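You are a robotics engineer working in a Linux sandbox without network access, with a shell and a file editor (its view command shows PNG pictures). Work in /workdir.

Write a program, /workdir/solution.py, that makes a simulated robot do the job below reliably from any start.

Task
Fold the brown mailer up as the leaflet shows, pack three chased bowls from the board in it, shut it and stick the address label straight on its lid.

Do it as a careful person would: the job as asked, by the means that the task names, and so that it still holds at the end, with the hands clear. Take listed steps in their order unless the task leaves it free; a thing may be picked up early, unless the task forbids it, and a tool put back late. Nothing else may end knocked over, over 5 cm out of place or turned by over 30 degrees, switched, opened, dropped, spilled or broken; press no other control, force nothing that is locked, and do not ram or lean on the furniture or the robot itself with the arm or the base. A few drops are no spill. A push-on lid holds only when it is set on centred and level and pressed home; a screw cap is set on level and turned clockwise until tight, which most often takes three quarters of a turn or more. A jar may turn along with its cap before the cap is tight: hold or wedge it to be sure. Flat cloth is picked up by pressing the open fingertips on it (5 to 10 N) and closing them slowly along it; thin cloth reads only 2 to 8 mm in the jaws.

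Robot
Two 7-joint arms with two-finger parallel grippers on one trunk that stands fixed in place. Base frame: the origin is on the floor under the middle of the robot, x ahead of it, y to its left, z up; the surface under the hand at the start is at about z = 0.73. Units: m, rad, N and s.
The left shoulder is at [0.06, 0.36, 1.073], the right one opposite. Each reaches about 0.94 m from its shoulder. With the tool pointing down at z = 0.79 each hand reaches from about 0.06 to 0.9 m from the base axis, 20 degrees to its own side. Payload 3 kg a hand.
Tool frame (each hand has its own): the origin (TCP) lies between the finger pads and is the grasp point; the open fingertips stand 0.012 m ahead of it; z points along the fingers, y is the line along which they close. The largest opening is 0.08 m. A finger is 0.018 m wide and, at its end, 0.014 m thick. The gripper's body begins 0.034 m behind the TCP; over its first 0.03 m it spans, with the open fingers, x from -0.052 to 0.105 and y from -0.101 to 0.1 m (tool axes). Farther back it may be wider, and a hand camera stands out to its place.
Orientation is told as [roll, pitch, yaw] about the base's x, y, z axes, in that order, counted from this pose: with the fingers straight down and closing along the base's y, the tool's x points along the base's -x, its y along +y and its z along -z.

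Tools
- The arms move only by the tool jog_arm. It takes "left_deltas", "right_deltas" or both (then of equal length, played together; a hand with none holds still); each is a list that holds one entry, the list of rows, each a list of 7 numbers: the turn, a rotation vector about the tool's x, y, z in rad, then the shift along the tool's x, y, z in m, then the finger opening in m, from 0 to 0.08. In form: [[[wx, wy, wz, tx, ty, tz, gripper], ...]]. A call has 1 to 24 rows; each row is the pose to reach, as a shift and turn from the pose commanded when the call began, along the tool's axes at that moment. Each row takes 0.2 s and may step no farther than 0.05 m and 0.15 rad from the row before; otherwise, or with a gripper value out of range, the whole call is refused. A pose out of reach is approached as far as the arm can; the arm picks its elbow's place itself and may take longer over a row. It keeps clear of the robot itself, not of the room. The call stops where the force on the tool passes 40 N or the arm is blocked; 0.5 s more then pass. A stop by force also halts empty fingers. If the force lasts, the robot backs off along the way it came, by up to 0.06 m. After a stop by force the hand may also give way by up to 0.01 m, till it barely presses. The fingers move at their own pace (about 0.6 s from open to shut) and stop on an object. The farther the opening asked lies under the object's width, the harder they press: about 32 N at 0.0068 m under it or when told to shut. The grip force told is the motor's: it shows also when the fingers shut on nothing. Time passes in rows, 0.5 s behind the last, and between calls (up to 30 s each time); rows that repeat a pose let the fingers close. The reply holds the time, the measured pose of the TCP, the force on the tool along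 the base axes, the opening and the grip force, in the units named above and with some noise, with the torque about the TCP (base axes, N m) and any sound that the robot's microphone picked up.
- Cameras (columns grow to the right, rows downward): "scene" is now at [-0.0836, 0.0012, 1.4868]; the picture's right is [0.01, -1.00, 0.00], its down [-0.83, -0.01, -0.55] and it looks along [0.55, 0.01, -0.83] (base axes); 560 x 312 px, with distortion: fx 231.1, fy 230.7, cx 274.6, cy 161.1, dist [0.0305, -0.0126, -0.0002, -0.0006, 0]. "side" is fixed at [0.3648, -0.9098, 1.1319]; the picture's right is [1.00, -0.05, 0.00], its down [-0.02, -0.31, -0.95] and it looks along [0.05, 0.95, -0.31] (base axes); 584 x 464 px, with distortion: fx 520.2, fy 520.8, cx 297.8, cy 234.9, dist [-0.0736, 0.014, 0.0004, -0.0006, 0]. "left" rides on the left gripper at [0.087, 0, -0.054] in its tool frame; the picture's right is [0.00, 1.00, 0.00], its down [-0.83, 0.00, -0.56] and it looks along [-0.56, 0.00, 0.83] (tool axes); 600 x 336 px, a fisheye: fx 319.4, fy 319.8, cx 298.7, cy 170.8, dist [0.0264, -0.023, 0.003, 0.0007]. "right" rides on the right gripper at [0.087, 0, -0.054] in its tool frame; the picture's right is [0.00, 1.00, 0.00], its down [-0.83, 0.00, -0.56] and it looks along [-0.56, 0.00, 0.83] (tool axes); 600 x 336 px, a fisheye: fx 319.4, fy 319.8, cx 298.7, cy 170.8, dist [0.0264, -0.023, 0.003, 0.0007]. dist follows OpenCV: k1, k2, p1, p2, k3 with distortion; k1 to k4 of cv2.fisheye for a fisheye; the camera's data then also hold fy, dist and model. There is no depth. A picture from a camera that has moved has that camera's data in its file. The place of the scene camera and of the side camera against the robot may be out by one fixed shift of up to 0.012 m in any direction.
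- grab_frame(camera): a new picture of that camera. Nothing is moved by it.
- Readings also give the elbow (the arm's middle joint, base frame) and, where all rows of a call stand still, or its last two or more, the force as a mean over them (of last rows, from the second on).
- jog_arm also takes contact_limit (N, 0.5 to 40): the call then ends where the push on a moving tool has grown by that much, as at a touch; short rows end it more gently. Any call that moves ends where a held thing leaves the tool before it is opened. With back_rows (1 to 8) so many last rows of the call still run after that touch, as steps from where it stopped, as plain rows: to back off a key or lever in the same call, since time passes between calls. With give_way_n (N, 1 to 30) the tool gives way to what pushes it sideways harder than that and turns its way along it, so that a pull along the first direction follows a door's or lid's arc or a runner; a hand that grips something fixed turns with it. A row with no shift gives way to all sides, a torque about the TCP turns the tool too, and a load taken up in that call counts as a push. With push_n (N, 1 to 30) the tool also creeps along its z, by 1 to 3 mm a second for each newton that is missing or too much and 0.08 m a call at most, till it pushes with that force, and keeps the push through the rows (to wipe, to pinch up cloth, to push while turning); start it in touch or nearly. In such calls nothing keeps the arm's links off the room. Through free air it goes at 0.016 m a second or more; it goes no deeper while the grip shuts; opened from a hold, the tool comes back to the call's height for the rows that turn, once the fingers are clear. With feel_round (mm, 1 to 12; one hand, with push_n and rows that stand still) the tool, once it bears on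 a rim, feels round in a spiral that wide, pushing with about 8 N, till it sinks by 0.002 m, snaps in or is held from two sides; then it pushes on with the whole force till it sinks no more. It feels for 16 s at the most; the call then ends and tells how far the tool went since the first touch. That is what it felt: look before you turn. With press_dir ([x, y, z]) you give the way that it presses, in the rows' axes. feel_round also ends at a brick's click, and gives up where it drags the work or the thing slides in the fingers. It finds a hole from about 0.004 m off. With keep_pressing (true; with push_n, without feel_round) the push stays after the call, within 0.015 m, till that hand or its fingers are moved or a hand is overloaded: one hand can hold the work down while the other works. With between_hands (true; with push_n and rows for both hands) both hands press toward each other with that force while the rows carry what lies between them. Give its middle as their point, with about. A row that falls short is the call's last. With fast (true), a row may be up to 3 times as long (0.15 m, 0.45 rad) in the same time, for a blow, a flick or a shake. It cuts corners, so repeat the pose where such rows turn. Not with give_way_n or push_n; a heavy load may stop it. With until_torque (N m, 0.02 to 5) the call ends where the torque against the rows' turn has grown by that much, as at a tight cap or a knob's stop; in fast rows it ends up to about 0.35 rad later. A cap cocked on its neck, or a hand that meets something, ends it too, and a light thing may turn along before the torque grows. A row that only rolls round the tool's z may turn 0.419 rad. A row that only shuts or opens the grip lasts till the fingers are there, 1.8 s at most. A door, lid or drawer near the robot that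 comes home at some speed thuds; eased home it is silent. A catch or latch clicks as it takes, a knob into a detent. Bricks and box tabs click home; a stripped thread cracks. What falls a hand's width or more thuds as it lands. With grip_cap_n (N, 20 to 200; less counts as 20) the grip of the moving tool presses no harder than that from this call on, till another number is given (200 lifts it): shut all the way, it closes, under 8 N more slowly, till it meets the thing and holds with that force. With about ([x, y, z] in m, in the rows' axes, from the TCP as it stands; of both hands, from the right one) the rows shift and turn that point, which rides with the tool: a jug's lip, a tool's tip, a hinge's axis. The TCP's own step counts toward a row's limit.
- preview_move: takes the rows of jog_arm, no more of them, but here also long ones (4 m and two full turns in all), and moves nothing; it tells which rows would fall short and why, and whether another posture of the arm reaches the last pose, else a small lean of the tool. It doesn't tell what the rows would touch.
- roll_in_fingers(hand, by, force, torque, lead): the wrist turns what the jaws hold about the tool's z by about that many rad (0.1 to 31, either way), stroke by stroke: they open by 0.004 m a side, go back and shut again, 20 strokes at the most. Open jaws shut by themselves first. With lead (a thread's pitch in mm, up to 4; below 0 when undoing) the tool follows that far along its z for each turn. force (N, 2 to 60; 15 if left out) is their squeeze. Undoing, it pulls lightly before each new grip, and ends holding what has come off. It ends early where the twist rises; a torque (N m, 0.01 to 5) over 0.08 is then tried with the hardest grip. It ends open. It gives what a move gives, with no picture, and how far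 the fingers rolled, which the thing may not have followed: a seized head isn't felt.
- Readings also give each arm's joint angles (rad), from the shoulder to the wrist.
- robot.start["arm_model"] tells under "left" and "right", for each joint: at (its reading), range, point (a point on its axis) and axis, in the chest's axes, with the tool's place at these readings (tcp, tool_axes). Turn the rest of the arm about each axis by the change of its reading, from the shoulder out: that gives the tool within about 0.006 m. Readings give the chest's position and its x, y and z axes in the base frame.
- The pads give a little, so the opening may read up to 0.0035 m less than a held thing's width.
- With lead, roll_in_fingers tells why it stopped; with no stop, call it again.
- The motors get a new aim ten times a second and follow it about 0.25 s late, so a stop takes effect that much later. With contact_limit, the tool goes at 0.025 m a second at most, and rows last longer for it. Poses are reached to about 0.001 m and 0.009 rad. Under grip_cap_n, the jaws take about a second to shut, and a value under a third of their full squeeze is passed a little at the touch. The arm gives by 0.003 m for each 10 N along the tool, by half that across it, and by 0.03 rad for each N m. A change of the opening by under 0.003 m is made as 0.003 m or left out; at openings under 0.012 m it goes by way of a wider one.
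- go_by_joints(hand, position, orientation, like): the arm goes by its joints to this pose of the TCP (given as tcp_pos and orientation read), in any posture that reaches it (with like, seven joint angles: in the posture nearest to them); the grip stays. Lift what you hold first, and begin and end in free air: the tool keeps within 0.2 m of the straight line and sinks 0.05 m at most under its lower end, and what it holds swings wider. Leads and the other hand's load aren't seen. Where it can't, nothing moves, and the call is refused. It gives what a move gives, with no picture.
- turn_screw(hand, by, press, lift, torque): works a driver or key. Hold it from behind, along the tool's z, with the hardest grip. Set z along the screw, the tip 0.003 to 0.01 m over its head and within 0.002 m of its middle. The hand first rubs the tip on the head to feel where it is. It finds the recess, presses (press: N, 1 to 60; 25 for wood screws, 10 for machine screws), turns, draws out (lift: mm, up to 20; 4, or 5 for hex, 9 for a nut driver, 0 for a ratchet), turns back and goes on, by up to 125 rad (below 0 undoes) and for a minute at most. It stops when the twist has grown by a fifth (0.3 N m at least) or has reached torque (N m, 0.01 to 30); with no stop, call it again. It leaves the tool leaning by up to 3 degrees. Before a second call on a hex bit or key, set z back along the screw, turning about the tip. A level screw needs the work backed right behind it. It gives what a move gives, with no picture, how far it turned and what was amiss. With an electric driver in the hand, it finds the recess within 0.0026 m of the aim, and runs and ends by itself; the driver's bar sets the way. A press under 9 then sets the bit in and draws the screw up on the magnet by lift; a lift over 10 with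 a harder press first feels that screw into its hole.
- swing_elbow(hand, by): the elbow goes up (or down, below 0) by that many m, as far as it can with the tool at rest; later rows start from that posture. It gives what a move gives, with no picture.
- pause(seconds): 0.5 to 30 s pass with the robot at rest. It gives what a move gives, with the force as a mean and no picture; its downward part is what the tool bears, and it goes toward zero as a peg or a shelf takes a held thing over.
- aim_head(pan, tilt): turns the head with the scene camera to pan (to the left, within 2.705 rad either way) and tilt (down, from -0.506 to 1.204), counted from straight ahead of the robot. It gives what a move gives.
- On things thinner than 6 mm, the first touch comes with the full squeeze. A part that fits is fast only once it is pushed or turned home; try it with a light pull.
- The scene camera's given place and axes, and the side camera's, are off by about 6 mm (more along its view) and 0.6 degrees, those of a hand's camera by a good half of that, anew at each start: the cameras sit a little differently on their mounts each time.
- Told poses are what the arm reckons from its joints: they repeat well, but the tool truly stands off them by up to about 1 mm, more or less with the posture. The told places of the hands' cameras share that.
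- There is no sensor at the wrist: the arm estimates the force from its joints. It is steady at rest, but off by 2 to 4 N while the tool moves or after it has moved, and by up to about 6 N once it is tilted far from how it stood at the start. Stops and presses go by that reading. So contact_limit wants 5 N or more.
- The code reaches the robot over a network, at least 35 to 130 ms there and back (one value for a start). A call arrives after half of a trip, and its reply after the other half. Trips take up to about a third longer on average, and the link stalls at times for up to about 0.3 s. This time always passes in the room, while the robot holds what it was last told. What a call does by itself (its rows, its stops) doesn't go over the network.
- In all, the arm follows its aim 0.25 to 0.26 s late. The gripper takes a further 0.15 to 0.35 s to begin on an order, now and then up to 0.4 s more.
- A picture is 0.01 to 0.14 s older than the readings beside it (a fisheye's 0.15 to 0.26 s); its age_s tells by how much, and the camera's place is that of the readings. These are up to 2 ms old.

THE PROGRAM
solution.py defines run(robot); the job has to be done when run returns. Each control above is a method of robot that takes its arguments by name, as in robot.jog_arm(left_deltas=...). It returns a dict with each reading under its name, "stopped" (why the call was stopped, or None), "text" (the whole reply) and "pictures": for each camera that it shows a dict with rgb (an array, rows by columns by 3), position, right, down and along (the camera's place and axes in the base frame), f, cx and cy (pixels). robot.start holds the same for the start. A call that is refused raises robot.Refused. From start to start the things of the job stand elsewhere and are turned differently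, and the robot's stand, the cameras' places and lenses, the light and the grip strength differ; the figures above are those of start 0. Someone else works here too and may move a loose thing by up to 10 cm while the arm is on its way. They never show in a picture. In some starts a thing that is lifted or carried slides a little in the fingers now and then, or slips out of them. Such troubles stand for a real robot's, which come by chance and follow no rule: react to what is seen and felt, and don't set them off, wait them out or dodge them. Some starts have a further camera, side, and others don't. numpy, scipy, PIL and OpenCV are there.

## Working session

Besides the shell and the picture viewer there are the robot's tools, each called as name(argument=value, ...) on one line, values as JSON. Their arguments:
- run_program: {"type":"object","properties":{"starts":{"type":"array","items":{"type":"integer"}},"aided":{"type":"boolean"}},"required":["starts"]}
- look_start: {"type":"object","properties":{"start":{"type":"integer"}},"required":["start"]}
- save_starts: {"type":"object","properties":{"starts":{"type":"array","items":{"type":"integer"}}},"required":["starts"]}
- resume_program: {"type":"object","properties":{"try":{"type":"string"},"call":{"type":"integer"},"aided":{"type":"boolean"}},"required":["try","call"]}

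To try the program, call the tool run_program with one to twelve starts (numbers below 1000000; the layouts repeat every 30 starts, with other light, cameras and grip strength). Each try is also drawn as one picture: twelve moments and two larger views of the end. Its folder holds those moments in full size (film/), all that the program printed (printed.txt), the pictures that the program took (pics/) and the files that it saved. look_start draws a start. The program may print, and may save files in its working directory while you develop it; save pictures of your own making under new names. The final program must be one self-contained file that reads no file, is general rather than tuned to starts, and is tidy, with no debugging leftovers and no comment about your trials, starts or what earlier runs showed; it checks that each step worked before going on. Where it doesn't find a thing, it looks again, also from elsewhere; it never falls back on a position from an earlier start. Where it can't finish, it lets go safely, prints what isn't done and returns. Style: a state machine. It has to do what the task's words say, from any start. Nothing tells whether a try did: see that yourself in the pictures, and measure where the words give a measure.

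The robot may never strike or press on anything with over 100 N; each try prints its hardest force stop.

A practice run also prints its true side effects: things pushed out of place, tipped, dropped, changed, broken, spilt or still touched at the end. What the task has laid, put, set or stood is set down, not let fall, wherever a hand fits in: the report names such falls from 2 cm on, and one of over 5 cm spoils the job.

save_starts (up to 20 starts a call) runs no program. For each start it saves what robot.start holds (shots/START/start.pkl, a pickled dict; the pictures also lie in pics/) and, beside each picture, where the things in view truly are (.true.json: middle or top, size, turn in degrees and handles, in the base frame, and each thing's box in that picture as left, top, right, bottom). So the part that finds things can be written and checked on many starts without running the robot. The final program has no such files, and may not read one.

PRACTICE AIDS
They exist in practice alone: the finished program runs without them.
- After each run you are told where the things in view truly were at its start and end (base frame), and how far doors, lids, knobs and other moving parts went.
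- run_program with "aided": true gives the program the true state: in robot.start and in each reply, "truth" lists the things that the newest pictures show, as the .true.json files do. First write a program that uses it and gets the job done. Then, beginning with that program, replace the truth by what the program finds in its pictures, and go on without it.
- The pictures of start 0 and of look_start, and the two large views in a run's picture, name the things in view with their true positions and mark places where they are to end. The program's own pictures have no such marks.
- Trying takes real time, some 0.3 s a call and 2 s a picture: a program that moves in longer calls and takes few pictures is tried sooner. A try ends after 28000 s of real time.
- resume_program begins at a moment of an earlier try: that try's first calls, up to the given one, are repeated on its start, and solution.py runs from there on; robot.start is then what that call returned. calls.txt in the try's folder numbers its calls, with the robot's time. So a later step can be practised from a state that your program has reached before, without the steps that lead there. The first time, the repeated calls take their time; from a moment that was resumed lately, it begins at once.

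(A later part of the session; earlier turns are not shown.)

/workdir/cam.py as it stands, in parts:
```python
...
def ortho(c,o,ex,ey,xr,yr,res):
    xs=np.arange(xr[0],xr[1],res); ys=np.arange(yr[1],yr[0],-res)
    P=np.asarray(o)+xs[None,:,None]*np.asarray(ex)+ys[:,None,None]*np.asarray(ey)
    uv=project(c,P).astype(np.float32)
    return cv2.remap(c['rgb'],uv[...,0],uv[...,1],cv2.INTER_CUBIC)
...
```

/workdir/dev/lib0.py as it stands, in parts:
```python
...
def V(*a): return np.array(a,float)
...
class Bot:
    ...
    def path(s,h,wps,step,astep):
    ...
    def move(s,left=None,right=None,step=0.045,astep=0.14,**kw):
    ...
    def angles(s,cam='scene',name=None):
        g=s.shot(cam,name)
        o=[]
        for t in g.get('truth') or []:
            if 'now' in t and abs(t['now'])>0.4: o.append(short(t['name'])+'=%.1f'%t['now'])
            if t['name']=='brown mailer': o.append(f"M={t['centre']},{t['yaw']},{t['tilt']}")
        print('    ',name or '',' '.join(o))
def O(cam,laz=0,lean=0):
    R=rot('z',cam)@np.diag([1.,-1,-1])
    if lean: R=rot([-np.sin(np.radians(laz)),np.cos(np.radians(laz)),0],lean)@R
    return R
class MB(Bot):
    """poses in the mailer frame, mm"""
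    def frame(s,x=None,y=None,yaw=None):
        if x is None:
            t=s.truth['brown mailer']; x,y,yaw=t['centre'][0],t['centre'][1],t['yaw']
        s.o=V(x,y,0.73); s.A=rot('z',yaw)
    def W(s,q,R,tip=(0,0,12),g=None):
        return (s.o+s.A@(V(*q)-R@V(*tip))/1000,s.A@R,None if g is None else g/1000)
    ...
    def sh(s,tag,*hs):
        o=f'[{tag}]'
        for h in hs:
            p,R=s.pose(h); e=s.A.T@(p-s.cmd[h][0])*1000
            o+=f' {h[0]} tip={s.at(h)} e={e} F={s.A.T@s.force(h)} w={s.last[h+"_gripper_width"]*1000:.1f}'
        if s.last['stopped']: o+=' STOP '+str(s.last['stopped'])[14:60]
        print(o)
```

```bash
cd /workdir; ls; ls dev runs; cat dev/lib0.py; cat dev/mk; cat dev/e10.py; cat cam.py
```

```text
cam.py
dev
geo.py
pics
runs
shots
solution.py
start0
v
dev:
e1.py
e10.py
e2.py
e3.py
e4.py
e5.py
e6.py
e7.py
e8.py
e9.py
lib0.py
mk

runs:
003_start0
004_start19
005_start19
006_start19
007_start19
008_start19
009_start19
010_start19
011_start19
012_start19
013_start19
014_start19
015_start19
016_start19
import numpy as np, cv2, json, pickle
from scipy.spatial.transform import Rotation as Rot
np.set_printoptions(precision=1,suppress=True,linewidth=200)
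R0=np.diag([-1.,1,-1])
def ori2R(o): return Rot.from_euler('xyz',o).as_matrix()@R0
def R2ori(R): return Rot.from_matrix(R@R0).as_euler('xyz')
def rot(axis,deg):
    a={'x':[1,0,0],'y':[0,1,0],'z':[0,0,1]}.get(axis,axis) if isinstance(axis,str) else axis
    a=np.array(a,float); return Rot.from_rotvec(a/np.linalg.norm(a)*np.radians(deg)).as_matrix()
def V(*a): return np.array(a,float)
CAM=np.array([0.087,0,-0.054])
def look_pose(campos,target,up):
    a=np.array(target,float)-campos; a/=np.linalg.norm(a)
    d=-np.array(up,float); d-=a*(d@a); d/=np.linalg.norm(d)
    r=np.cross(d,a)
    C=np.array([[0,1,0],[-0.8271,0,-0.5619],[-0.5619,0,0.8271]]).T
    R=np.stack([r,d,a],1)@C.T
    return campos-R@CAM,R
def short(n): return ''.join(w[0] for w in n[13:].split()).upper() if 'lid'!=n[13:] else 'LID'
class Bot:
    def __init__(s,robot):
        s.r=robot; s.last=robot.start; s.cmd={}; s.n=0; s.truth={}
        for h in('left','right'): s.sync(h); 
        s.grip={h:float(np.clip(s.last[h+'_gripper_width'],0,0.08)) for h in('left','right')}
        s.note(robot.start)
    def note(s,r):
        for t in r.get('truth') or []: s.truth[t['name']]=t
    def pose(s,h): return np.array(s.last[h+'_tcp_pos']),ori2R(s.last[h+'_orientation'])
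    def sync(s,h): s.cmd[h]=s.pose(h)
    def force(s,h): return np.array(s.last[h+'_contact_force'])
    def path(s,h,wps,step,astep):
        p,R=s.cmd[h]; g=s.grip[h]; out=[]
        for w in wps:
            p1=p if w[0] is None else np.array(w[0],float); R1=R if w[1] is None else w[1]
            g=w[2] if len(w)>2 and w[2] is not None else g
            rv=Rot.from_matrix(R.T@R1).as_rotvec()
            n=max(1,int(np.ceil(max(np.linalg.norm(p1-p)/step,np.linalg.norm(rv)/astep)-1e-6)))
            for i in range(1,n+1): out.append((p+(p1-p)*i/n,R@Rot.from_rotvec(rv*i/n).as_matrix(),g))
            p,R=p1,R1
        return out
    def move(s,left=None,right=None,step=0.045,astep=0.14,**kw):
        P={h:s.path(h,w,step,astep) for h,w in(('left',left),('right',right)) if w is not None}
        n=max(len(v) for v in P.values())
        for v in P.values(): v+= [v[-1]]*(n-len(v))
        for i in range(0,n,24):
            a={}
            for h,v in P.items():
                p0,Rr=s.cmd[h]
                a[h+'_deltas']=[[list(map(float,np.r_[Rot.from_matrix(Rr.T@R).as_rotvec(),Rr.T@(p-p0),g])) for p,R,g in v[i:i+24]]]
            r=s.r.jog_arm(**a,**kw); s.last=r; s.note(r); s.extra(r)
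            for h,v in P.items():
                e=v[i:i+24][-1]; s.cmd[h]=e[:2]; s.grip[h]=e[2]
                if r['stopped'] or 'push_n' in kw or 'give_way_n' in kw or h+' hand out of reach' in r['text']: s.sync(h)
            if r['stopped']: break
        return r
    def extra(s,r):
        for l in r['text'].split('\n'):
            if not l.startswith(('time','left_','right_','chest','head','left joints allow','right joints allow','stopped in row','stops so far')): print('   !!',l[:300])
    def show(s,tag,hs=('left','right')):
        o=f'[{tag}] t={s.last["time"]}'
        for h in hs:
            p,R=s.pose(h); e=(p-s.cmd[h][0])*1000; ea=np.degrees(Rot.from_matrix(R@s.cmd[h][1].T).as_rotvec())
            o+=f' | {h[0]} p={p*1000} e={e} ea={ea} F={s.force(h)} w={s.last[h+"_gripper_width"]*1000:.1f}'
        if s.last['stopped']: o+=' STOP '+str(s.last['stopped'])[:70]
        print(o)
    def shot(s,cam,name=None):
        g=s.r.grab_frame(camera=cam); s.note(g)
        if name: cv2.imwrite(name+'.png',g['pictures'][cam]['rgb'][...,::-1]); pickle.dump(g,open(name+'.pkl','wb'))
        return g
    def angles(s,cam='scene',name=None):
        g=s.shot(cam,name)
        o=[]
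        for t in g.get('truth') or []:
            if 'now' in t and abs(t['now'])>0.4: o.append(short(t['name'])+'=%.1f'%t['now'])
            if t['name']=='brown mailer': o.append(f"M={t['centre']},{t['yaw']},{t['tilt']}")
        print('    ',name or '',' '.join(o))
def O(cam,laz=0,lean=0):
    R=rot('z',cam)@np.diag([1.,-1,-1])
    if lean: R=rot([-np.sin(np.radians(laz)),np.cos(np.radians(laz)),0],lean)@R
    return R
class MB(Bot):
    """poses in the mailer frame, mm"""
    def frame(s,x=None,y=None,yaw=None):
        if x is None:
            t=s.truth['brown mailer']; x,y,yaw=t['centre'][0],t['centre'][1],t['yaw']
        s.o=V(x,y,0.73); s.A=rot('z',yaw)
    def W(s,q,R,tip=(0,0,12),g=None):
        return (s.o+s.A@(V(*q)-R@V(*tip))/1000,s.A@R,None if g is None else g/1000)
    def at(s,h,tip=(0,0,12)):
        p,R=s.pose(h); return s.A.T@((p-s.o)*1000+R@V(*tip))
    def sh(s,tag,*hs):
        o=f'[{tag}]'
        for h in hs:
            p,R=s.pose(h); e=s.A.T@(p-s.cmd[h][0])*1000
            o+=f' {h[0]} tip={s.at(h)} e={e} F={s.A.T@s.force(h)} w={s.last[h+"_gripper_width"]*1000:.1f}'
        if s.last['stopped']: o+=' STOP '+str(s.last['stopped'])[14:60]
        print(o)
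#!/bin/bash
cd /workdir/dev; cat "$@" > ../solution.py; python3 -c "import ast;ast.parse(open('../solution.py').read())"
def run(robot):
    b=MB(robot); b.frame(); W=b.W
    Rr=O(0)
    r=b.move(left=[W((-200,-100,200),O(-90),g=0)],right=[W((0,40,150),Rr,g=0)])
    b.move(right=[W((0,40,8),Rr)]); b.move(right=[W((0,40,-2),Rr)],step=0.003)
    b.move(right=[W((0,-15,-2),Rr)],step=0.008); b.move(right=[W((0,-15,30),Rr)]); b.angles('right'); b.frame()
    Rr=O(65,65,30)
    b.move(right=[W((5,15,15),Rr)]); b.move(right=[W((5,15,0),Rr)],step=0.003); b.sh('hold','right');b.angles('right'); b.frame()
    R=O(-90,-100,30); X=-28; tip=(-9,0,12)
    def at(a,r=44):
        a=np.radians(a); return W((X,-59-r*np.cos(a)-1.5*np.sin(a),1.5+r*np.sin(a)-1.5*np.cos(a)+(4 if a>2.2 else 0)),R,tip)
    b.move(left=[W((X,-125,100),R,tip),W((X,-125,-8),R,tip),at(-12)]); b.angles('left','u0')
    def fw(t):
        b.angles('left',t)
    cur=-12
    for a,back in [(75,15),(90,25),(110,35),(130,45),(150,55),(165,60),(178,60)]:
        b.move(left=[at(x) for x in np.linspace(cur,a,int((a-cur)/12)+2)[1:]]); b.sh(f'push{a}','left'); fw(f'p{a}')
        b.move(left=[at(x) for x in np.linspace(a,back,int((a-back)/12)+2)[1:]]); cur=back
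        fw(f'r{a}')
        if a in(130,178): robot.pause(seconds=20); fw('wait')
import numpy as np, cv2
def project(c,P):
    P=np.asarray(P,float)-c['position']
    X=P@c['right'];Y=P@c['down'];Z=P@c['along']
    d=c['dist']
    if c['model']=='fisheye':
        r=np.hypot(X,Y)+1e-12; th=np.arctan2(r,Z); t2=th*th
        td=th*(1+t2*(d[0]+t2*(d[1]+t2*(d[2]+t2*d[3]))))
        x=X/r*td;y=Y/r*td
    else:
        x=X/Z;y=Y/Z;r2=x*x+y*y
        k=1+r2*(d[0]+r2*(d[1]+r2*d[4]))
        x,y=x*k+2*d[2]*x*y+d[3]*(r2+2*x*x), y*k+d[2]*(r2+2*y*y)+2*d[3]*x*y
    return np.stack([c['f']*x+c['cx'],c['fy']*y+c['cy']],-1)
def ortho(c,o,ex,ey,xr,yr,res):
    xs=np.arange(xr[0],xr[1],res); ys=np.arange(yr[1],yr[0],-res)
    P=np.asarray(o)+xs[None,:,None]*np.asarray(ex)+ys[:,None,None]*np.asarray(ey)
    uv=project(c,P).astype(np.float32)
    return cv2.remap(c['rgb'],uv[...,0],uv[...,1],cv2.INTER_CUBIC)
def grid(im,xr,yr,res,step=10,major=50):
    im=im[...,::-1].copy()
    for x in range(int(np.ceil(xr[0]*1000/step))*step,int(xr[1]*1000),step):
        u=int(round((x/1000-xr[0])/res)); cv2.line(im,(u,0),(u,im.shape[0] if x%major==0 else 10),(255,255,0),1)
        if x%(2*step)==0: cv2.putText(im,str(x),(u-14,24),0,0.4,(0,255,255),1)
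    for y in range(int(np.ceil(yr[0]*1000/step))*step,int(yr[1]*1000),step):
        v=int(round((yr[1]-y/1000)/res)); cv2.line(im,(0,v),(im.shape[1] if y%major==0 else 10,v),(255,255,0),1)
        if y%(2*step)==0: cv2.putText(im,str(y),(12,v+4),0,0.4,(0,255,255),1)
    return im
```

```bash
cd /workdir; ls runs/003_start0 runs/016* v | head -120; cat shots/19/pics/*scene*.true.json | head -c 6000
```

```text
runs/003_start0:
away.pkl
away.png
blank0.pkl
blank0.png
blank2.pkl
blank2.png
blank3.pkl
blank3.png
blank4.pkl
blank4.png
bowl0.pkl
bowl0.png
bowl1.pkl
bowl1.png
calls.txt
film
film.png
label0.pkl
label0.png
label1.pkl
label1.png
label2.pkl
label2.png
leaf0.pkl
leaf0.png
leaf2.pkl
leaf2.png
leaf3.pkl
leaf3.png
leaf4.pkl
leaf4.png
leaf5.pkl
leaf5.png
leaf6.pkl
leaf6.png
leaf7.pkl
leaf7.png
leaf8.pkl
leaf8.png
pics
printed.txt
solution.py

runs/016_start19:
calls.txt
film
film.png
p110.pkl
p110.png
p130.pkl
p130.png
p150.pkl
p150.png
p165.pkl
p165.png
p178.pkl
p178.png
p75.pkl
p75.png
p90.pkl
p90.png
pics
printed.txt
r110.pkl
r110.png
r130.pkl
r130.png
r150.pkl
r150.png
r165.pkl
r165.png
r178.pkl
r178.png
r75.pkl
r75.png
r90.pkl
r90.png
solution.py
u0.pkl
u0.png
wait.pkl
wait.png

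v:
a.png
b.png
o_blank0.png
o_blank2.png
o_blank3.png
sc0.png
sc1.png
{"time_s": 0.0, "things": [{"name": "brown mailer", "centre": [0.546, 0.001, 0.731], "size": [0.206, 0.118, 0.003], "yaw": -90.0, "tilt": 0, "foot_top_z": [0.73, 0.733], "box": [250, 169, 307, 196]}, {"name": "chased bowl", "centre": [0.619, 0.35, 0.751], "size": [0.054, 0.054, 0.022], "yaw": -71.0, "tilt": 0, "foot_top_z": [0.74, 0.762], "box": [184, 155, 199, 167]}, {"name": "brown mailer inside", "top": [0.55, 0.001, 0.733], "size": [0.162, 0.091], "yaw": -90.0}, {"name": "chased bowl", "centre": [0.529, 0.318, 0.751], "size": [0.054, 0.054, 0.022], "yaw": -71.0, "tilt": 0, "foot_top_z": [0.74, 0.762], "box": [186, 172, 201, 185]}, {"name": "chased bowl", "centre": [0.709, 0.381, 0.751], "size": [0.054, 0.054, 0.022], "yaw": -71.0, "tilt": 0, "foot_top_z": [0.74, 0.762], "box": [183, 139, 196, 150]}, {"name": "address label", "centre": [0.528, -0.323, 0.805], "size": [0.06, 0.08, 0.0], "yaw": -92.0, "tilt": 0, "foot_top_z": [0.804, 0.806], "box": [360, 168, 382, 186]}, {"name": "brown mailer right front ear", "centre": [0.462, -0.125, 0.731], "handles": [[0.466, -0.146, 0.731]], "moves": "turns", "axis": [-1.0, 0.0, 0.0], "pivot": [0.46, -0.099, 0.731], "now": -0.0, "shut_open": [90.0, 0.0], "box": [306, 196, 321, 207]}, {"name": "brown mailer front wall", "centre": [0.461, 0.001, 0.731], "moves": "turns", "axis": [0.0, 1.0, 0.0], "pivot": [0.487, 0.001, 0.731], "now": 0.0, "shut_open": [90.0, 0.0], "box": [249, 193, 307, 208]}, {"name": "brown mailer right outer wall", "centre": [0.546, -0.129, 0.731], "moves": "turns", "axis": [-1.0, 0.0, 0.0], "pivot": [0.546, -0.102, 0.731], "now": -0.0, "shut_open": [90.0, 0.0], "box": [305, 171, 321, 196]}, {"name": "brown mailer right wall top", "centre": [0.546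, -0.159, 0.731], "moves": "turns", "axis": [-1.0, 0.0, 0.0], "pivot": [0.546, -0.155, 0.731], "now": 0.0, "shut_open": [90.0, 0.0], "box": [319, 172, 323, 196]}, {"name": "brown mailer right inner wall", "centre": [0.546, -0.188, 0.731], "handles": [[0.546, -0.207, 0.731]], "moves": "turns", "axis": [-1.0, 0.0, 0.0], "pivot": [0.546, -0.162, 0.731], "now": 0.0, "shut_open": [90.0, 0.0], "box": [320, 172, 337, 196]}, {"name": "brown mailer right back ear", "centre": [0.631, -0.125, 0.731], "handles": [[0.627, -0.146, 0.731]], "moves": "turns", "axis": [-1.0, 0.0, 0.0], "pivot": [0.633, -0.099, 0.731], "now": 0.0, "shut_open": [90.0, 0.0], "box": [304, 162, 318, 171]}, {"name": "brown mailer back wall", "centre": [0.632, 0.001, 0.731], "moves": "turns", "axis": [0.0, -1.0, 0.0], "pivot": [0.605, 0.001, 0.731], "now": -0.0, "shut_open": [90.0, 0.0], "box": [254, 159, 304, 171]}, {"name": "brown mailer left front ear", "centre": [0.462, 0.127, 0.731], "handles": [[0.466, 0.148, 0.731]], "moves": "turns", "axis": [1.0, 0.0, 0.0], "pivot": [0.46, 0.101, 0.731], "now": -0.0, "shut_open": [90.0, 0.0], "box": [235, 193, 251, 205]}, {"name": "brown mailer left outer wall", "centre": [0.546, 0.131, 0.731], "moves": "turns", "axis": [1.0, 0.0, 0.0], "pivot": [0.546, 0.104, 0.731], "now": -0.0, "shut_open": [90.0, 0.0], "box": [235, 168, 253, 194]}, {"name": "board", "centre": [0.619, 0.35, 0.735], "size": [0.14, 0.3, 0.01], "yaw": -71.0, "tilt": 0, "foot_top_z": [0.73, 0.74], "box": [173, 136, 215, 198]}]}
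```

View /workdir/runs/003_start0/leaf0.png

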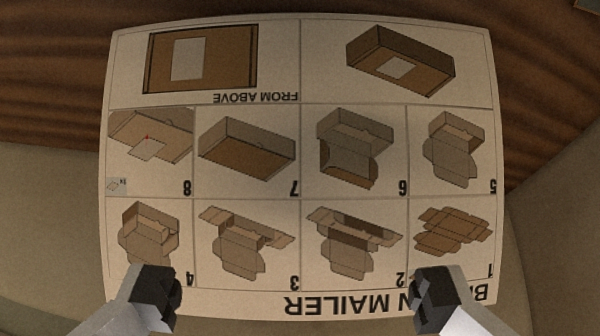

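View /workdir/runs/016_start19/film.png

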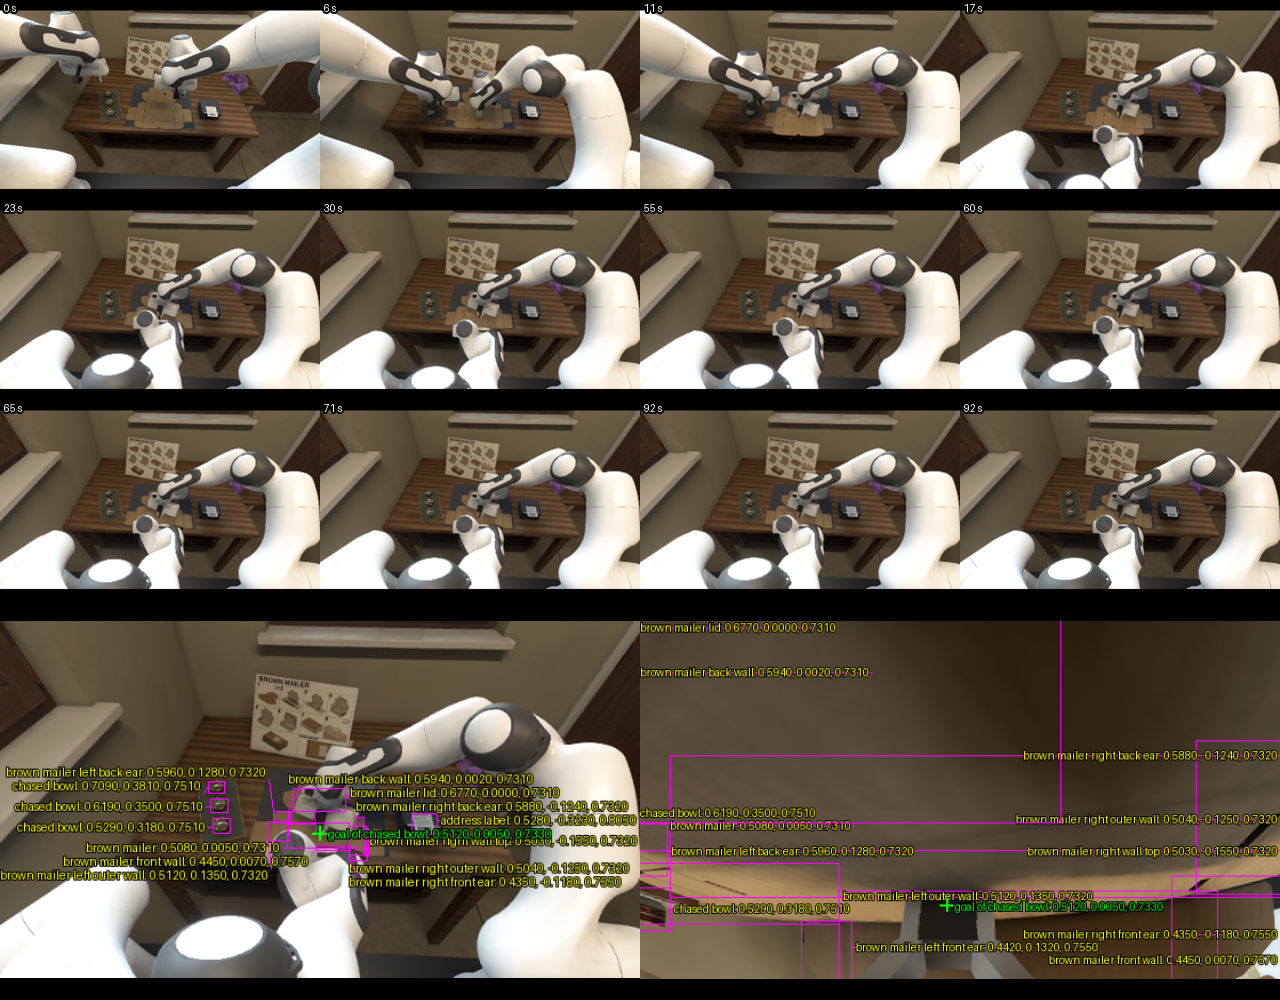

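```bash
cd /workdir; cat > v/mont.py <<'E'
import pickle,numpy as np,cv2,sys,json,glob
sys.path.insert(0,'/workdir')
from cam import *
ims=[]
for s in range(30):
    st=pickle.load(open(f'shots/{s}/start.pkl','rb'))
    c=st['pictures']['scene']
    res=0.005
    im=ortho(c,[0,0,0.73],[0,-1,0],[1,0,0],(-0.75,0.75),(0.0,1.2),res)[...,::-1].copy()
    im=np.clip(im*1.5,0,255).astype(np.uint8)
    for x in (0.2,0.3,0.4): cv2.line(im,(0,int((1.2-x)/res)),(12,int((1.2-x)/res)),(0,255,255),1)
    cv2.line(im,(150,230),(150,240),(0,255,255),1)
    cv2.putText(im,str(s),(4,16),0,0.6,(0,255,0),2)
    ims.append(im[:240,:300])
M=np.vstack([np.hstack(ims[i*6:i*6+6]) for i in range(5)])
cv2.imwrite('v/m.png',M); print(M.shape)
E
python3 v/mont.py
```

```text
(1200, 1800, 3)
```

View /workdir/v/m.png

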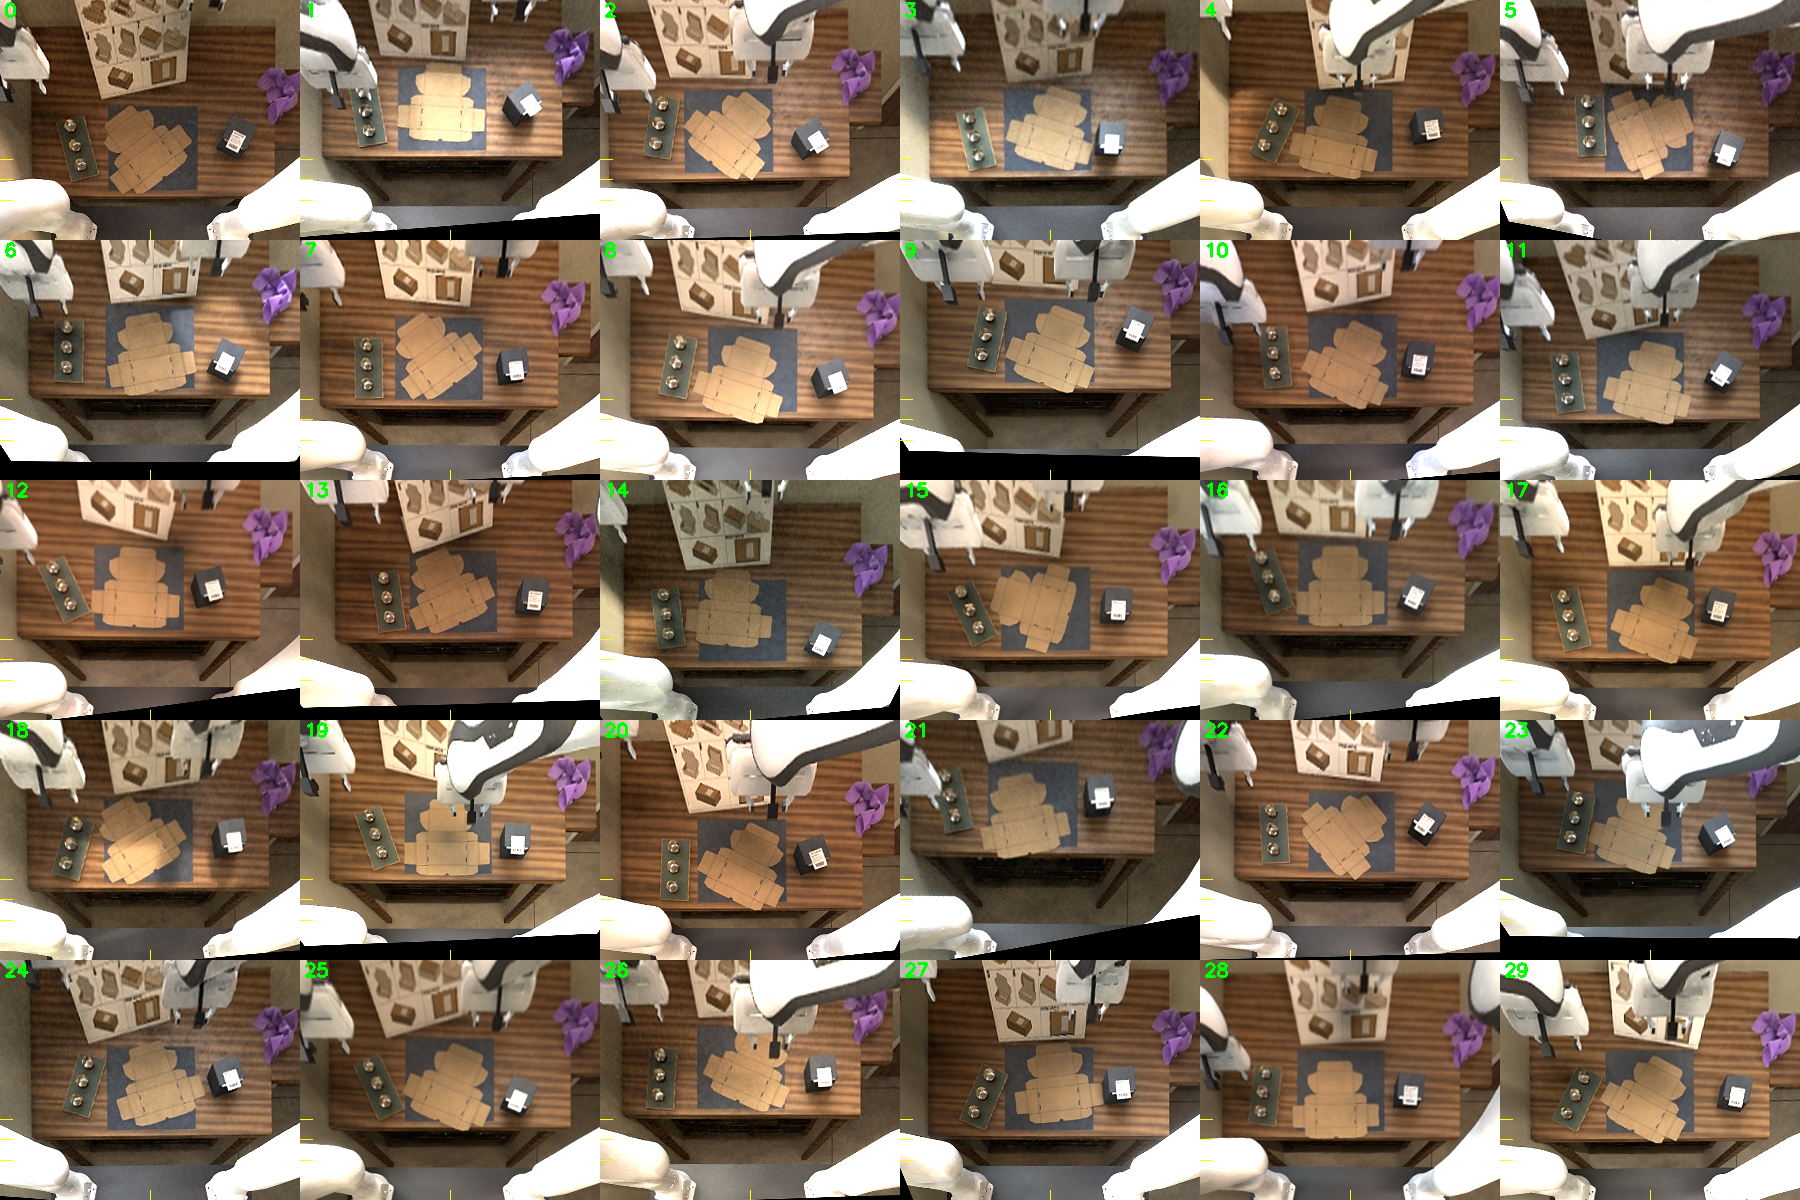

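```bash
cd /workdir; cat runs/016_start19/printed.txt | cut -c1-220; cat dev/e5.py dev/e6.py | head -80; head -c 1500 runs/016_start19/calls.txt
```

```text
      M=[0.498, 0.003, 0.731],-90.0,0
[hold] r tip=[ 5.2 14.2  7. ] e=[ 0.2 -0.8  7. ] F=[ 4.6 -5.7 21.1] w=0.0
      M=[0.498, 0.003, 0.731],-90.0,0
     u0 M=[0.502, 0.003, 0.731],-90.0,0 FW=0.6
[push75] l tip=[-27.8 -80.7  37.8] e=[-0.1 -1.  -1.4] F=[-1.3 -7.3 -1.7] w=0.0
     p75 M=[0.503, 0.003, 0.731],-90.0,0 FW=69.3
     r75 M=[0.503, 0.003, 0.731],-90.0,0 FW=32.5
[push90] l tip=[-28.  -69.6  41.3] e=[-0.3 -1.3  0.2] F=[-1.  -6.8  0.1] w=0.0
     p90 M=[0.503, 0.003, 0.731],-90.0,0 FW=84.1
     r90 M=[0.503, 0.003, 0.731],-90.0,0 FW=40.4
[push110] l tip=[-27.4 -53.7  38.9] e=[ 0.3 -0.5 -0. ] F=[-0.9 -5.9  1.5] w=0.0
     p110 M=[0.503, 0.003, 0.731],-90.0,0 FW=104.6
     r110 M=[0.503, 0.003, 0.731],-90.0,0 FW=51.5
[push130] l tip=[-28.2 -40.9  34.6] e=[-0.4 -1.2 -1.1] F=[-3.4 -8.1 -1.6] w=0.0
     p130 M=[0.504, 0.003, 0.732],-91.0,0 FW=120.7
     r130 M=[0.504, 0.003, 0.731],-91.0,0 FW=60.4
     wait M=[0.504, 0.003, 0.731],-91.0,0 FW=60.4
[push150] l tip=[-27.3 -30.7  26.6] e=[ 0.4 -1.2  2.2] F=[-0.  -8.2  6.6] w=0.0
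     p150 M=[0.504, 0.003, 0.731],-91.0,0 FW=137.7 LFE=-5.5 RFE=-5.5
     r150 M=[0.504, 0.003, 0.731],-91.0,0 FW=69.7 LFE=-0.8 RFE=-0.8
[push165] l tip=[-27.9 -26.4  22.2] e=[-0.1 -1.9  8.2] F=[  0.2 -10.3  20.8] w=0.0
     p165 M=[0.504, 0.003, 0.731],-91.0,0 FW=145.6 LFE=-22.1 RFE=-22.1
     r165 M=[0.504, 0.003, 0.731],-91.0,0 FW=75.8 LFE=-9.4 RFE=-9.4
[push178] l tip=[-28.4 -24.3  22.6] e=[0. 0. 0.] F=[-1.6 -4.7  5.8] w=0.1 STOP  10 (left hand): the force on the tool passed 
     p178 M=[0.507, 0.005, 0.731],-92.0,0 FW=143.5 LFE=-23.8 RFE=-23.8
     r178 M=[0.508, 0.005, 0.731],-92.0,0 FW=80.3 LFE=-13.6 RFE=-13.6
     wait M=[0.508, 0.005, 0.731],-92.0,0 FW=80.3 LFE=-13.6 RFE=-13.6
def run(robot):
    b=Bot(robot)
    M=V(0.546,0.001,0.73)
    Rr=rot('x',25)@rot('z',90)@R0
    R=rot('y',-1.5)@rot('z',-90)@R0     # tool y = +x base
    w=0.072
    r=b.move(left=[(V(0.47,0.06,0.9),R,w)],right=[(V(0.546,-0.2,0.9),Rr,0.0)])
    tip=V(0,w/2,0.012)
    def at(q,RR=None):
        RR=R if RR is None else RR
        return (q-RR@tip,RR)
    q=M+V(-0.1115-0.004+w,0.04,0.003)
    b.move(left=[at(q+V(0,0,0.05)),at(q+V(0,0,0.004))]); b.show('e',['left'])
    r=b.move(left=[at(q+V(0,0,-0.003))],step=0.002); b.show('h',['left'])
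    for w in [0.069,0.066,0.063]:
        b.move(left=[(None,None,w),(None,None),(None,None)]); b.show('w',['left']); print(b.last['left_finger_force']); b.angles('left')
    p0=b.cmd['left'][0]
    piv=p0+R@V(0,w/2+0.014,0.012)
    for a in [3,8,15,22,30]:
        Q=rot('y',a)
        b.move(left=[(piv+Q@(p0-piv),Q@R)],step=0.004,astep=0.04); b.show('k',['left']);b.angles('left',f'a{a}')
    b.move(left=[(None,None,0.08),(None,None),(None,None)]); b.angles('left','rel')
    b.move(left=[(b.cmd['left'][0]+V(0,0,0.06),None)]); b.angles('left','rel')
    robot.pause(seconds=5); b.angles('left')
    b.move(left=[(M+V(-0.15,0.05,0.09),R),(None,None,0.0),(None,None),(None,None)])
    b.move(right=[(M+V(0,-0.06,0.1),Rr),(M+V(0,-0.06,0.022),Rr)]); 
    r=b.move(right=[(None,None)]*6,push_n=15,press_dir=list(Rr.T@V(0,0,-1)),keep_pressing=True); b.show('g')
    R=rot('z',-90)@R0; tip=V(0,0.014,0.012)
    b.move(left=[at(M+V(-0.125,0.05,0.08)),at(M+V(-0.125,0.05,0.003))])
    for a,h in [(60,0.003),(90,0.035),(110,0.035),(130,0.03),(150,0.02),(170,0.008)]:
        x=-0.059-h/np.tan(np.radians(a))-0.0015/np.sin(np.radians(a))
        if a==60: x=-0.059-0.0525*np.cos(np.radians(a))
        if a<140: b.move(left=[at(M+V(-0.115,0.05,h)),at(M+V(x,0.05,h))],step=0.01)
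        else: b.move(left=[at(M+V(-0.115,0.05,0.035)),at(M+V(-0.03,0.05,0.035)),at(M+V(x,0.05,h))],step=0.01)
        b.show(f'push{a}',['left']); b.angles('left',f'p{a}')
        b.move(left=[at(M+V(-0.06,0.05,0.04))]*(a>140)+[at(M+V(-0.115,0.05,h))],step=0.02); b.angles('left',f'r{a}')
        if a in(90,130,170): robot.pause(seconds=20); b.angles('left')
def run(robot):
    b=MB(robot); b.frame(); W=b.W
    Rr=O(45,45,30)
    R=O(180,-90,4); X=-30
    tip=(0,-40,12)
    assert (R@V(*tip))[1]<0
    Rr=O(0)
    r=b.move(left=[W((X-100,-117,150),R,tip,80)],right=[W((0,40,150),Rr,g=0)])
    b.move(right=[W((0,40,8),Rr)]);
    for z in (8,-3):
        b.move(right=[W((0,40,z),Rr)],step=0.003); b.sh('hold','right')
        for y in (50,60,50,40):
            b.move(right=[W((0,y,z),Rr)],step=0.003); b.sh('drag','right')
            if z<0: b.angles('right')
    b.move(right=[W((0,40,20),Rr)]); b.angles('right'); b.frame()
    Rr=O(45,45,25)
    b.move(right=[W((10,40,12),Rr)]); b.move(right=[W((10,40,-4),Rr)],step=0.003); b.sh('hold','right');b.angles('right'); b.frame()
    b.move(left=[W((X,-117,40),R,tip),W((X,-117,5),R,tip)]); b.sh('e','left')
    for k in range(10):
        y=-113+k
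        b.move(left=[W((X,y,0.7),R,tip),(None,None)],step=0.002); b.sh('j','left','right')
        if b.force('left')[0]<-10: break
    b.angles('left')
    y0=b.at('left',tip)[1]; pre=y-y0
    L=52.5
    def arc(a): return W((X,y+L-L*np.cos(np.radians(a)),0.7+L*np.sin(np.radians(a))),R,tip)
    for a in [3,8,15,25,35]:
        b.move(left=[arc(a)],step=0.002); b.sh('k','left');b.angles('left',f'a{a}')
    b.move(left=[(b.cmd['left'][0]+V(-0.02,0,0),None)]); b.angles('left','rel')
    robot.pause(seconds=5); b.angles('left')
    if b.truth['brown mailer front wall']['now']<5: return
    R=O(180,-135,15);X=-60
    b.move(left=[W((X,-150,90),R),(None,None,0.0),(None,None),(None,None)])
    tip=(0,14,12)
    def at(y,z): return W((X,y,z),R,tip)
    b.move(left=[at(-125,80),at(-125,7)])
    for a,h in [(60,7),(90,35),(110,35),(130,30),(150,22),(170,10)]:
        x=-59-h/np.tan(np.radians(a))-1.5/np.sin(np.radians(a))
        if a==60: x=-59-52.5*np.cos(np.radians(a))
        if a<140: b.move(left=[at(-115,h),at(x,h)],step=0.01)
        else: b.move(left=[at(-115,35),at(-30,35),at(x,h)],step=0.01)
        b.sh(f'push{a}','left'); b.angles('left',f'p{a}')
        b.move(left=[at(-60,40)]*(a>140)+[at(-115,h)],step=0.02); b.angles('left',f'r{a}')
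1 3.0 s jog_arm
2 4.4 s jog_arm
3 5.8 s jog_arm
4 7.8 s jog_arm
5 8.6 s jog_arm
6 8.7 s grab_frame
7 11.1 s jog_arm
8 12.7 s jog_arm
9 12.8 s grab_frame
10 17.0 s jog_arm
11 17.1 s grab_frame
12 19.3 s jog_arm
13 19.4 s grab_frame
14 21.2 s jog_arm
15 21.3 s grab_frame
16 23.3 s jog_arm
17 23.4 s grab_frame
18 25.2 s jog_arm
19 25.3 s grab_frame
20 27.5 s jog_arm
21 27.6 s grab_frame
22 29.6 s jog_arm
23 29.7 s grab_frame
24 31.9 s jog_arm
25 32.0 s grab_frame
26 34.2 s jog_arm
27 34.3 s grab_frame
28 54.9 s pause
29 55.0 s grab_frame
30 57.4 s jog_arm
31 57.5 s grab_frame
32 59.8 s jog_arm
33 59.9 s grab_frame
34 62.5 s jog_arm
35 62.6 s grab_frame
36 65.0 s jog_arm
37 65.1 s grab_frame
38 68.2 s jog_arm
39 68.3 s grab_frame
40 70.9 s jog_arm
41 71.0 s grab_frame
42 91.6 s pause
43 91.7 s grab_frame
```

View /workdir/start0/pics/000_side.png

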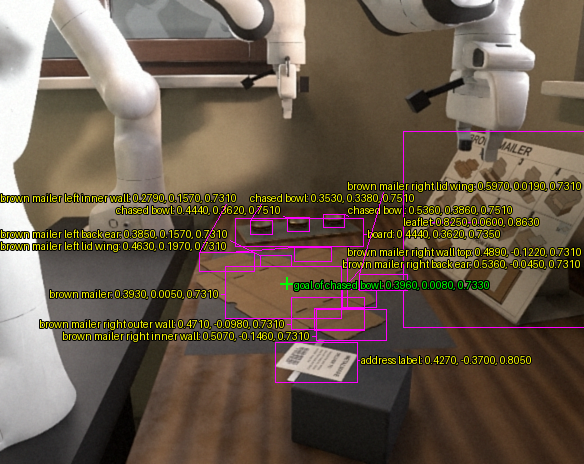

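```bash
cd /workdir/dev; cat > e11.py <<'E'
def run(robot):
    b=MB(robot); b.frame(); W=b.W
    Rr=O(0)
    r=b.move(left=[W((-200,-100,200),O(-90),g=0)],right=[W((0,40,150),Rr,g=0)])
    b.move(right=[W((0,40,8),Rr)]); b.move(right=[W((0,40,-2),Rr)],step=0.003)
    b.move(right=[W((0,-15,-2),Rr)],step=0.008); b.move(right=[W((0,-15,30),Rr)]); b.angles('right'); b.frame()
    Rr=O(65,65,30)
    b.move(right=[W((5,15,15),Rr)]); b.move(right=[W((5,15,1),Rr)],step=0.003); b.sh('hold','right');b.angles('right'); b.frame()
    R=O(-90,-100,30); X=-28; tip=(-9,0,12)
    def at(a,r=44):
        a=np.radians(a); return W((X,-59-r*np.cos(a)-1.5*np.sin(a),1.5+r*np.sin(a)-1.5*np.cos(a)+(4 if a>2.2 else 0)),R,tip)
    b.move(left=[W((X,-125,100),R,tip),W((X,-125,-8),R,tip),at(-12)])
    cur=-12
    for a,back,wait in [(90,25,0),(90,25,0),(90,25,0),(90,25,25),(90,25,0)]:
        b.move(left=[at(x) for x in np.linspace(cur,a,int((a-cur)/12)+2)[1:]]); robot.pause(seconds=0.5+wait); b.angles('left')
        b.move(left=[at(x) for x in np.linspace(a,back,int((a-back)/12)+2)[1:]]); cur=back
        b.angles('left')
    # reverse: press the wall back down from inside
    b.move(left=[W((X,-130,20),R,tip),W((X,-130,90),R,tip)])
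    R=O(-90,-110,15); tip=(9,0,12)
    def back(a,r=42):
        a=np.radians(a); return W((X-20,-59-r*np.cos(a)+1.5*np.sin(a),1.5+r*np.sin(a)+1.5*np.cos(a)),R,(-9,0,12))
    b.move(left=[W((X-20,-80,90),R,(-9,0,12)),back(60)])
    for a in (30,20,10,0,-10):
        b.move(left=[back(x) for x in np.linspace(60,a,6)]); robot.pause(seconds=0.5); b.sh('rev','left'); b.angles('left')
        b.move(left=[back(x) for x in np.linspace(a,60,6)]); b.angles('left')
    b.move(left=[W((-200,-100,200),O(-90))],right=[W((5,15,200),Rr)])
    # clearance probes
    for nm,Rr,Rl,off in [('YY out',O(0),O(180),(0,0)),('XX front',O(-90),O(-90),(0,0)),('rY lX',O(0),O(-90),(0,0)),('rY lX dy60',O(0),O(-90),(60,0)),('YY lean30',O(0,0,30),O(180,180,30),(0,0)),('YY lean15',O(0,0,15),O(180,180,15),(0,0)),('rY30 lX',O(0,0,30),O(-90),(0,0)),('rY30 lX dy60',O(0,0,30),O(-90),(60,0)),('rY30 lX15 dy60',O(0,0,30),O(-90,180,15),(60,0))]:
        b.move(left=[W((-280,off[0],200+off[1]),Rl)],right=[W((60,0,200),Rr)])
        p0,R0_=b.cmd['left']
        rows=[list(map(float,np.r_[0,0,0,R0_.T@(b.A@V(d/1000,0,0)),0])) for d in np.linspace(15,360,24)]
        r=robot.preview_move(left_deltas=[rows])
        print(nm,r['text'][:330].replace('\n',' '))
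E
./mk lib0.py e11.py
```

```text
(no output)
```

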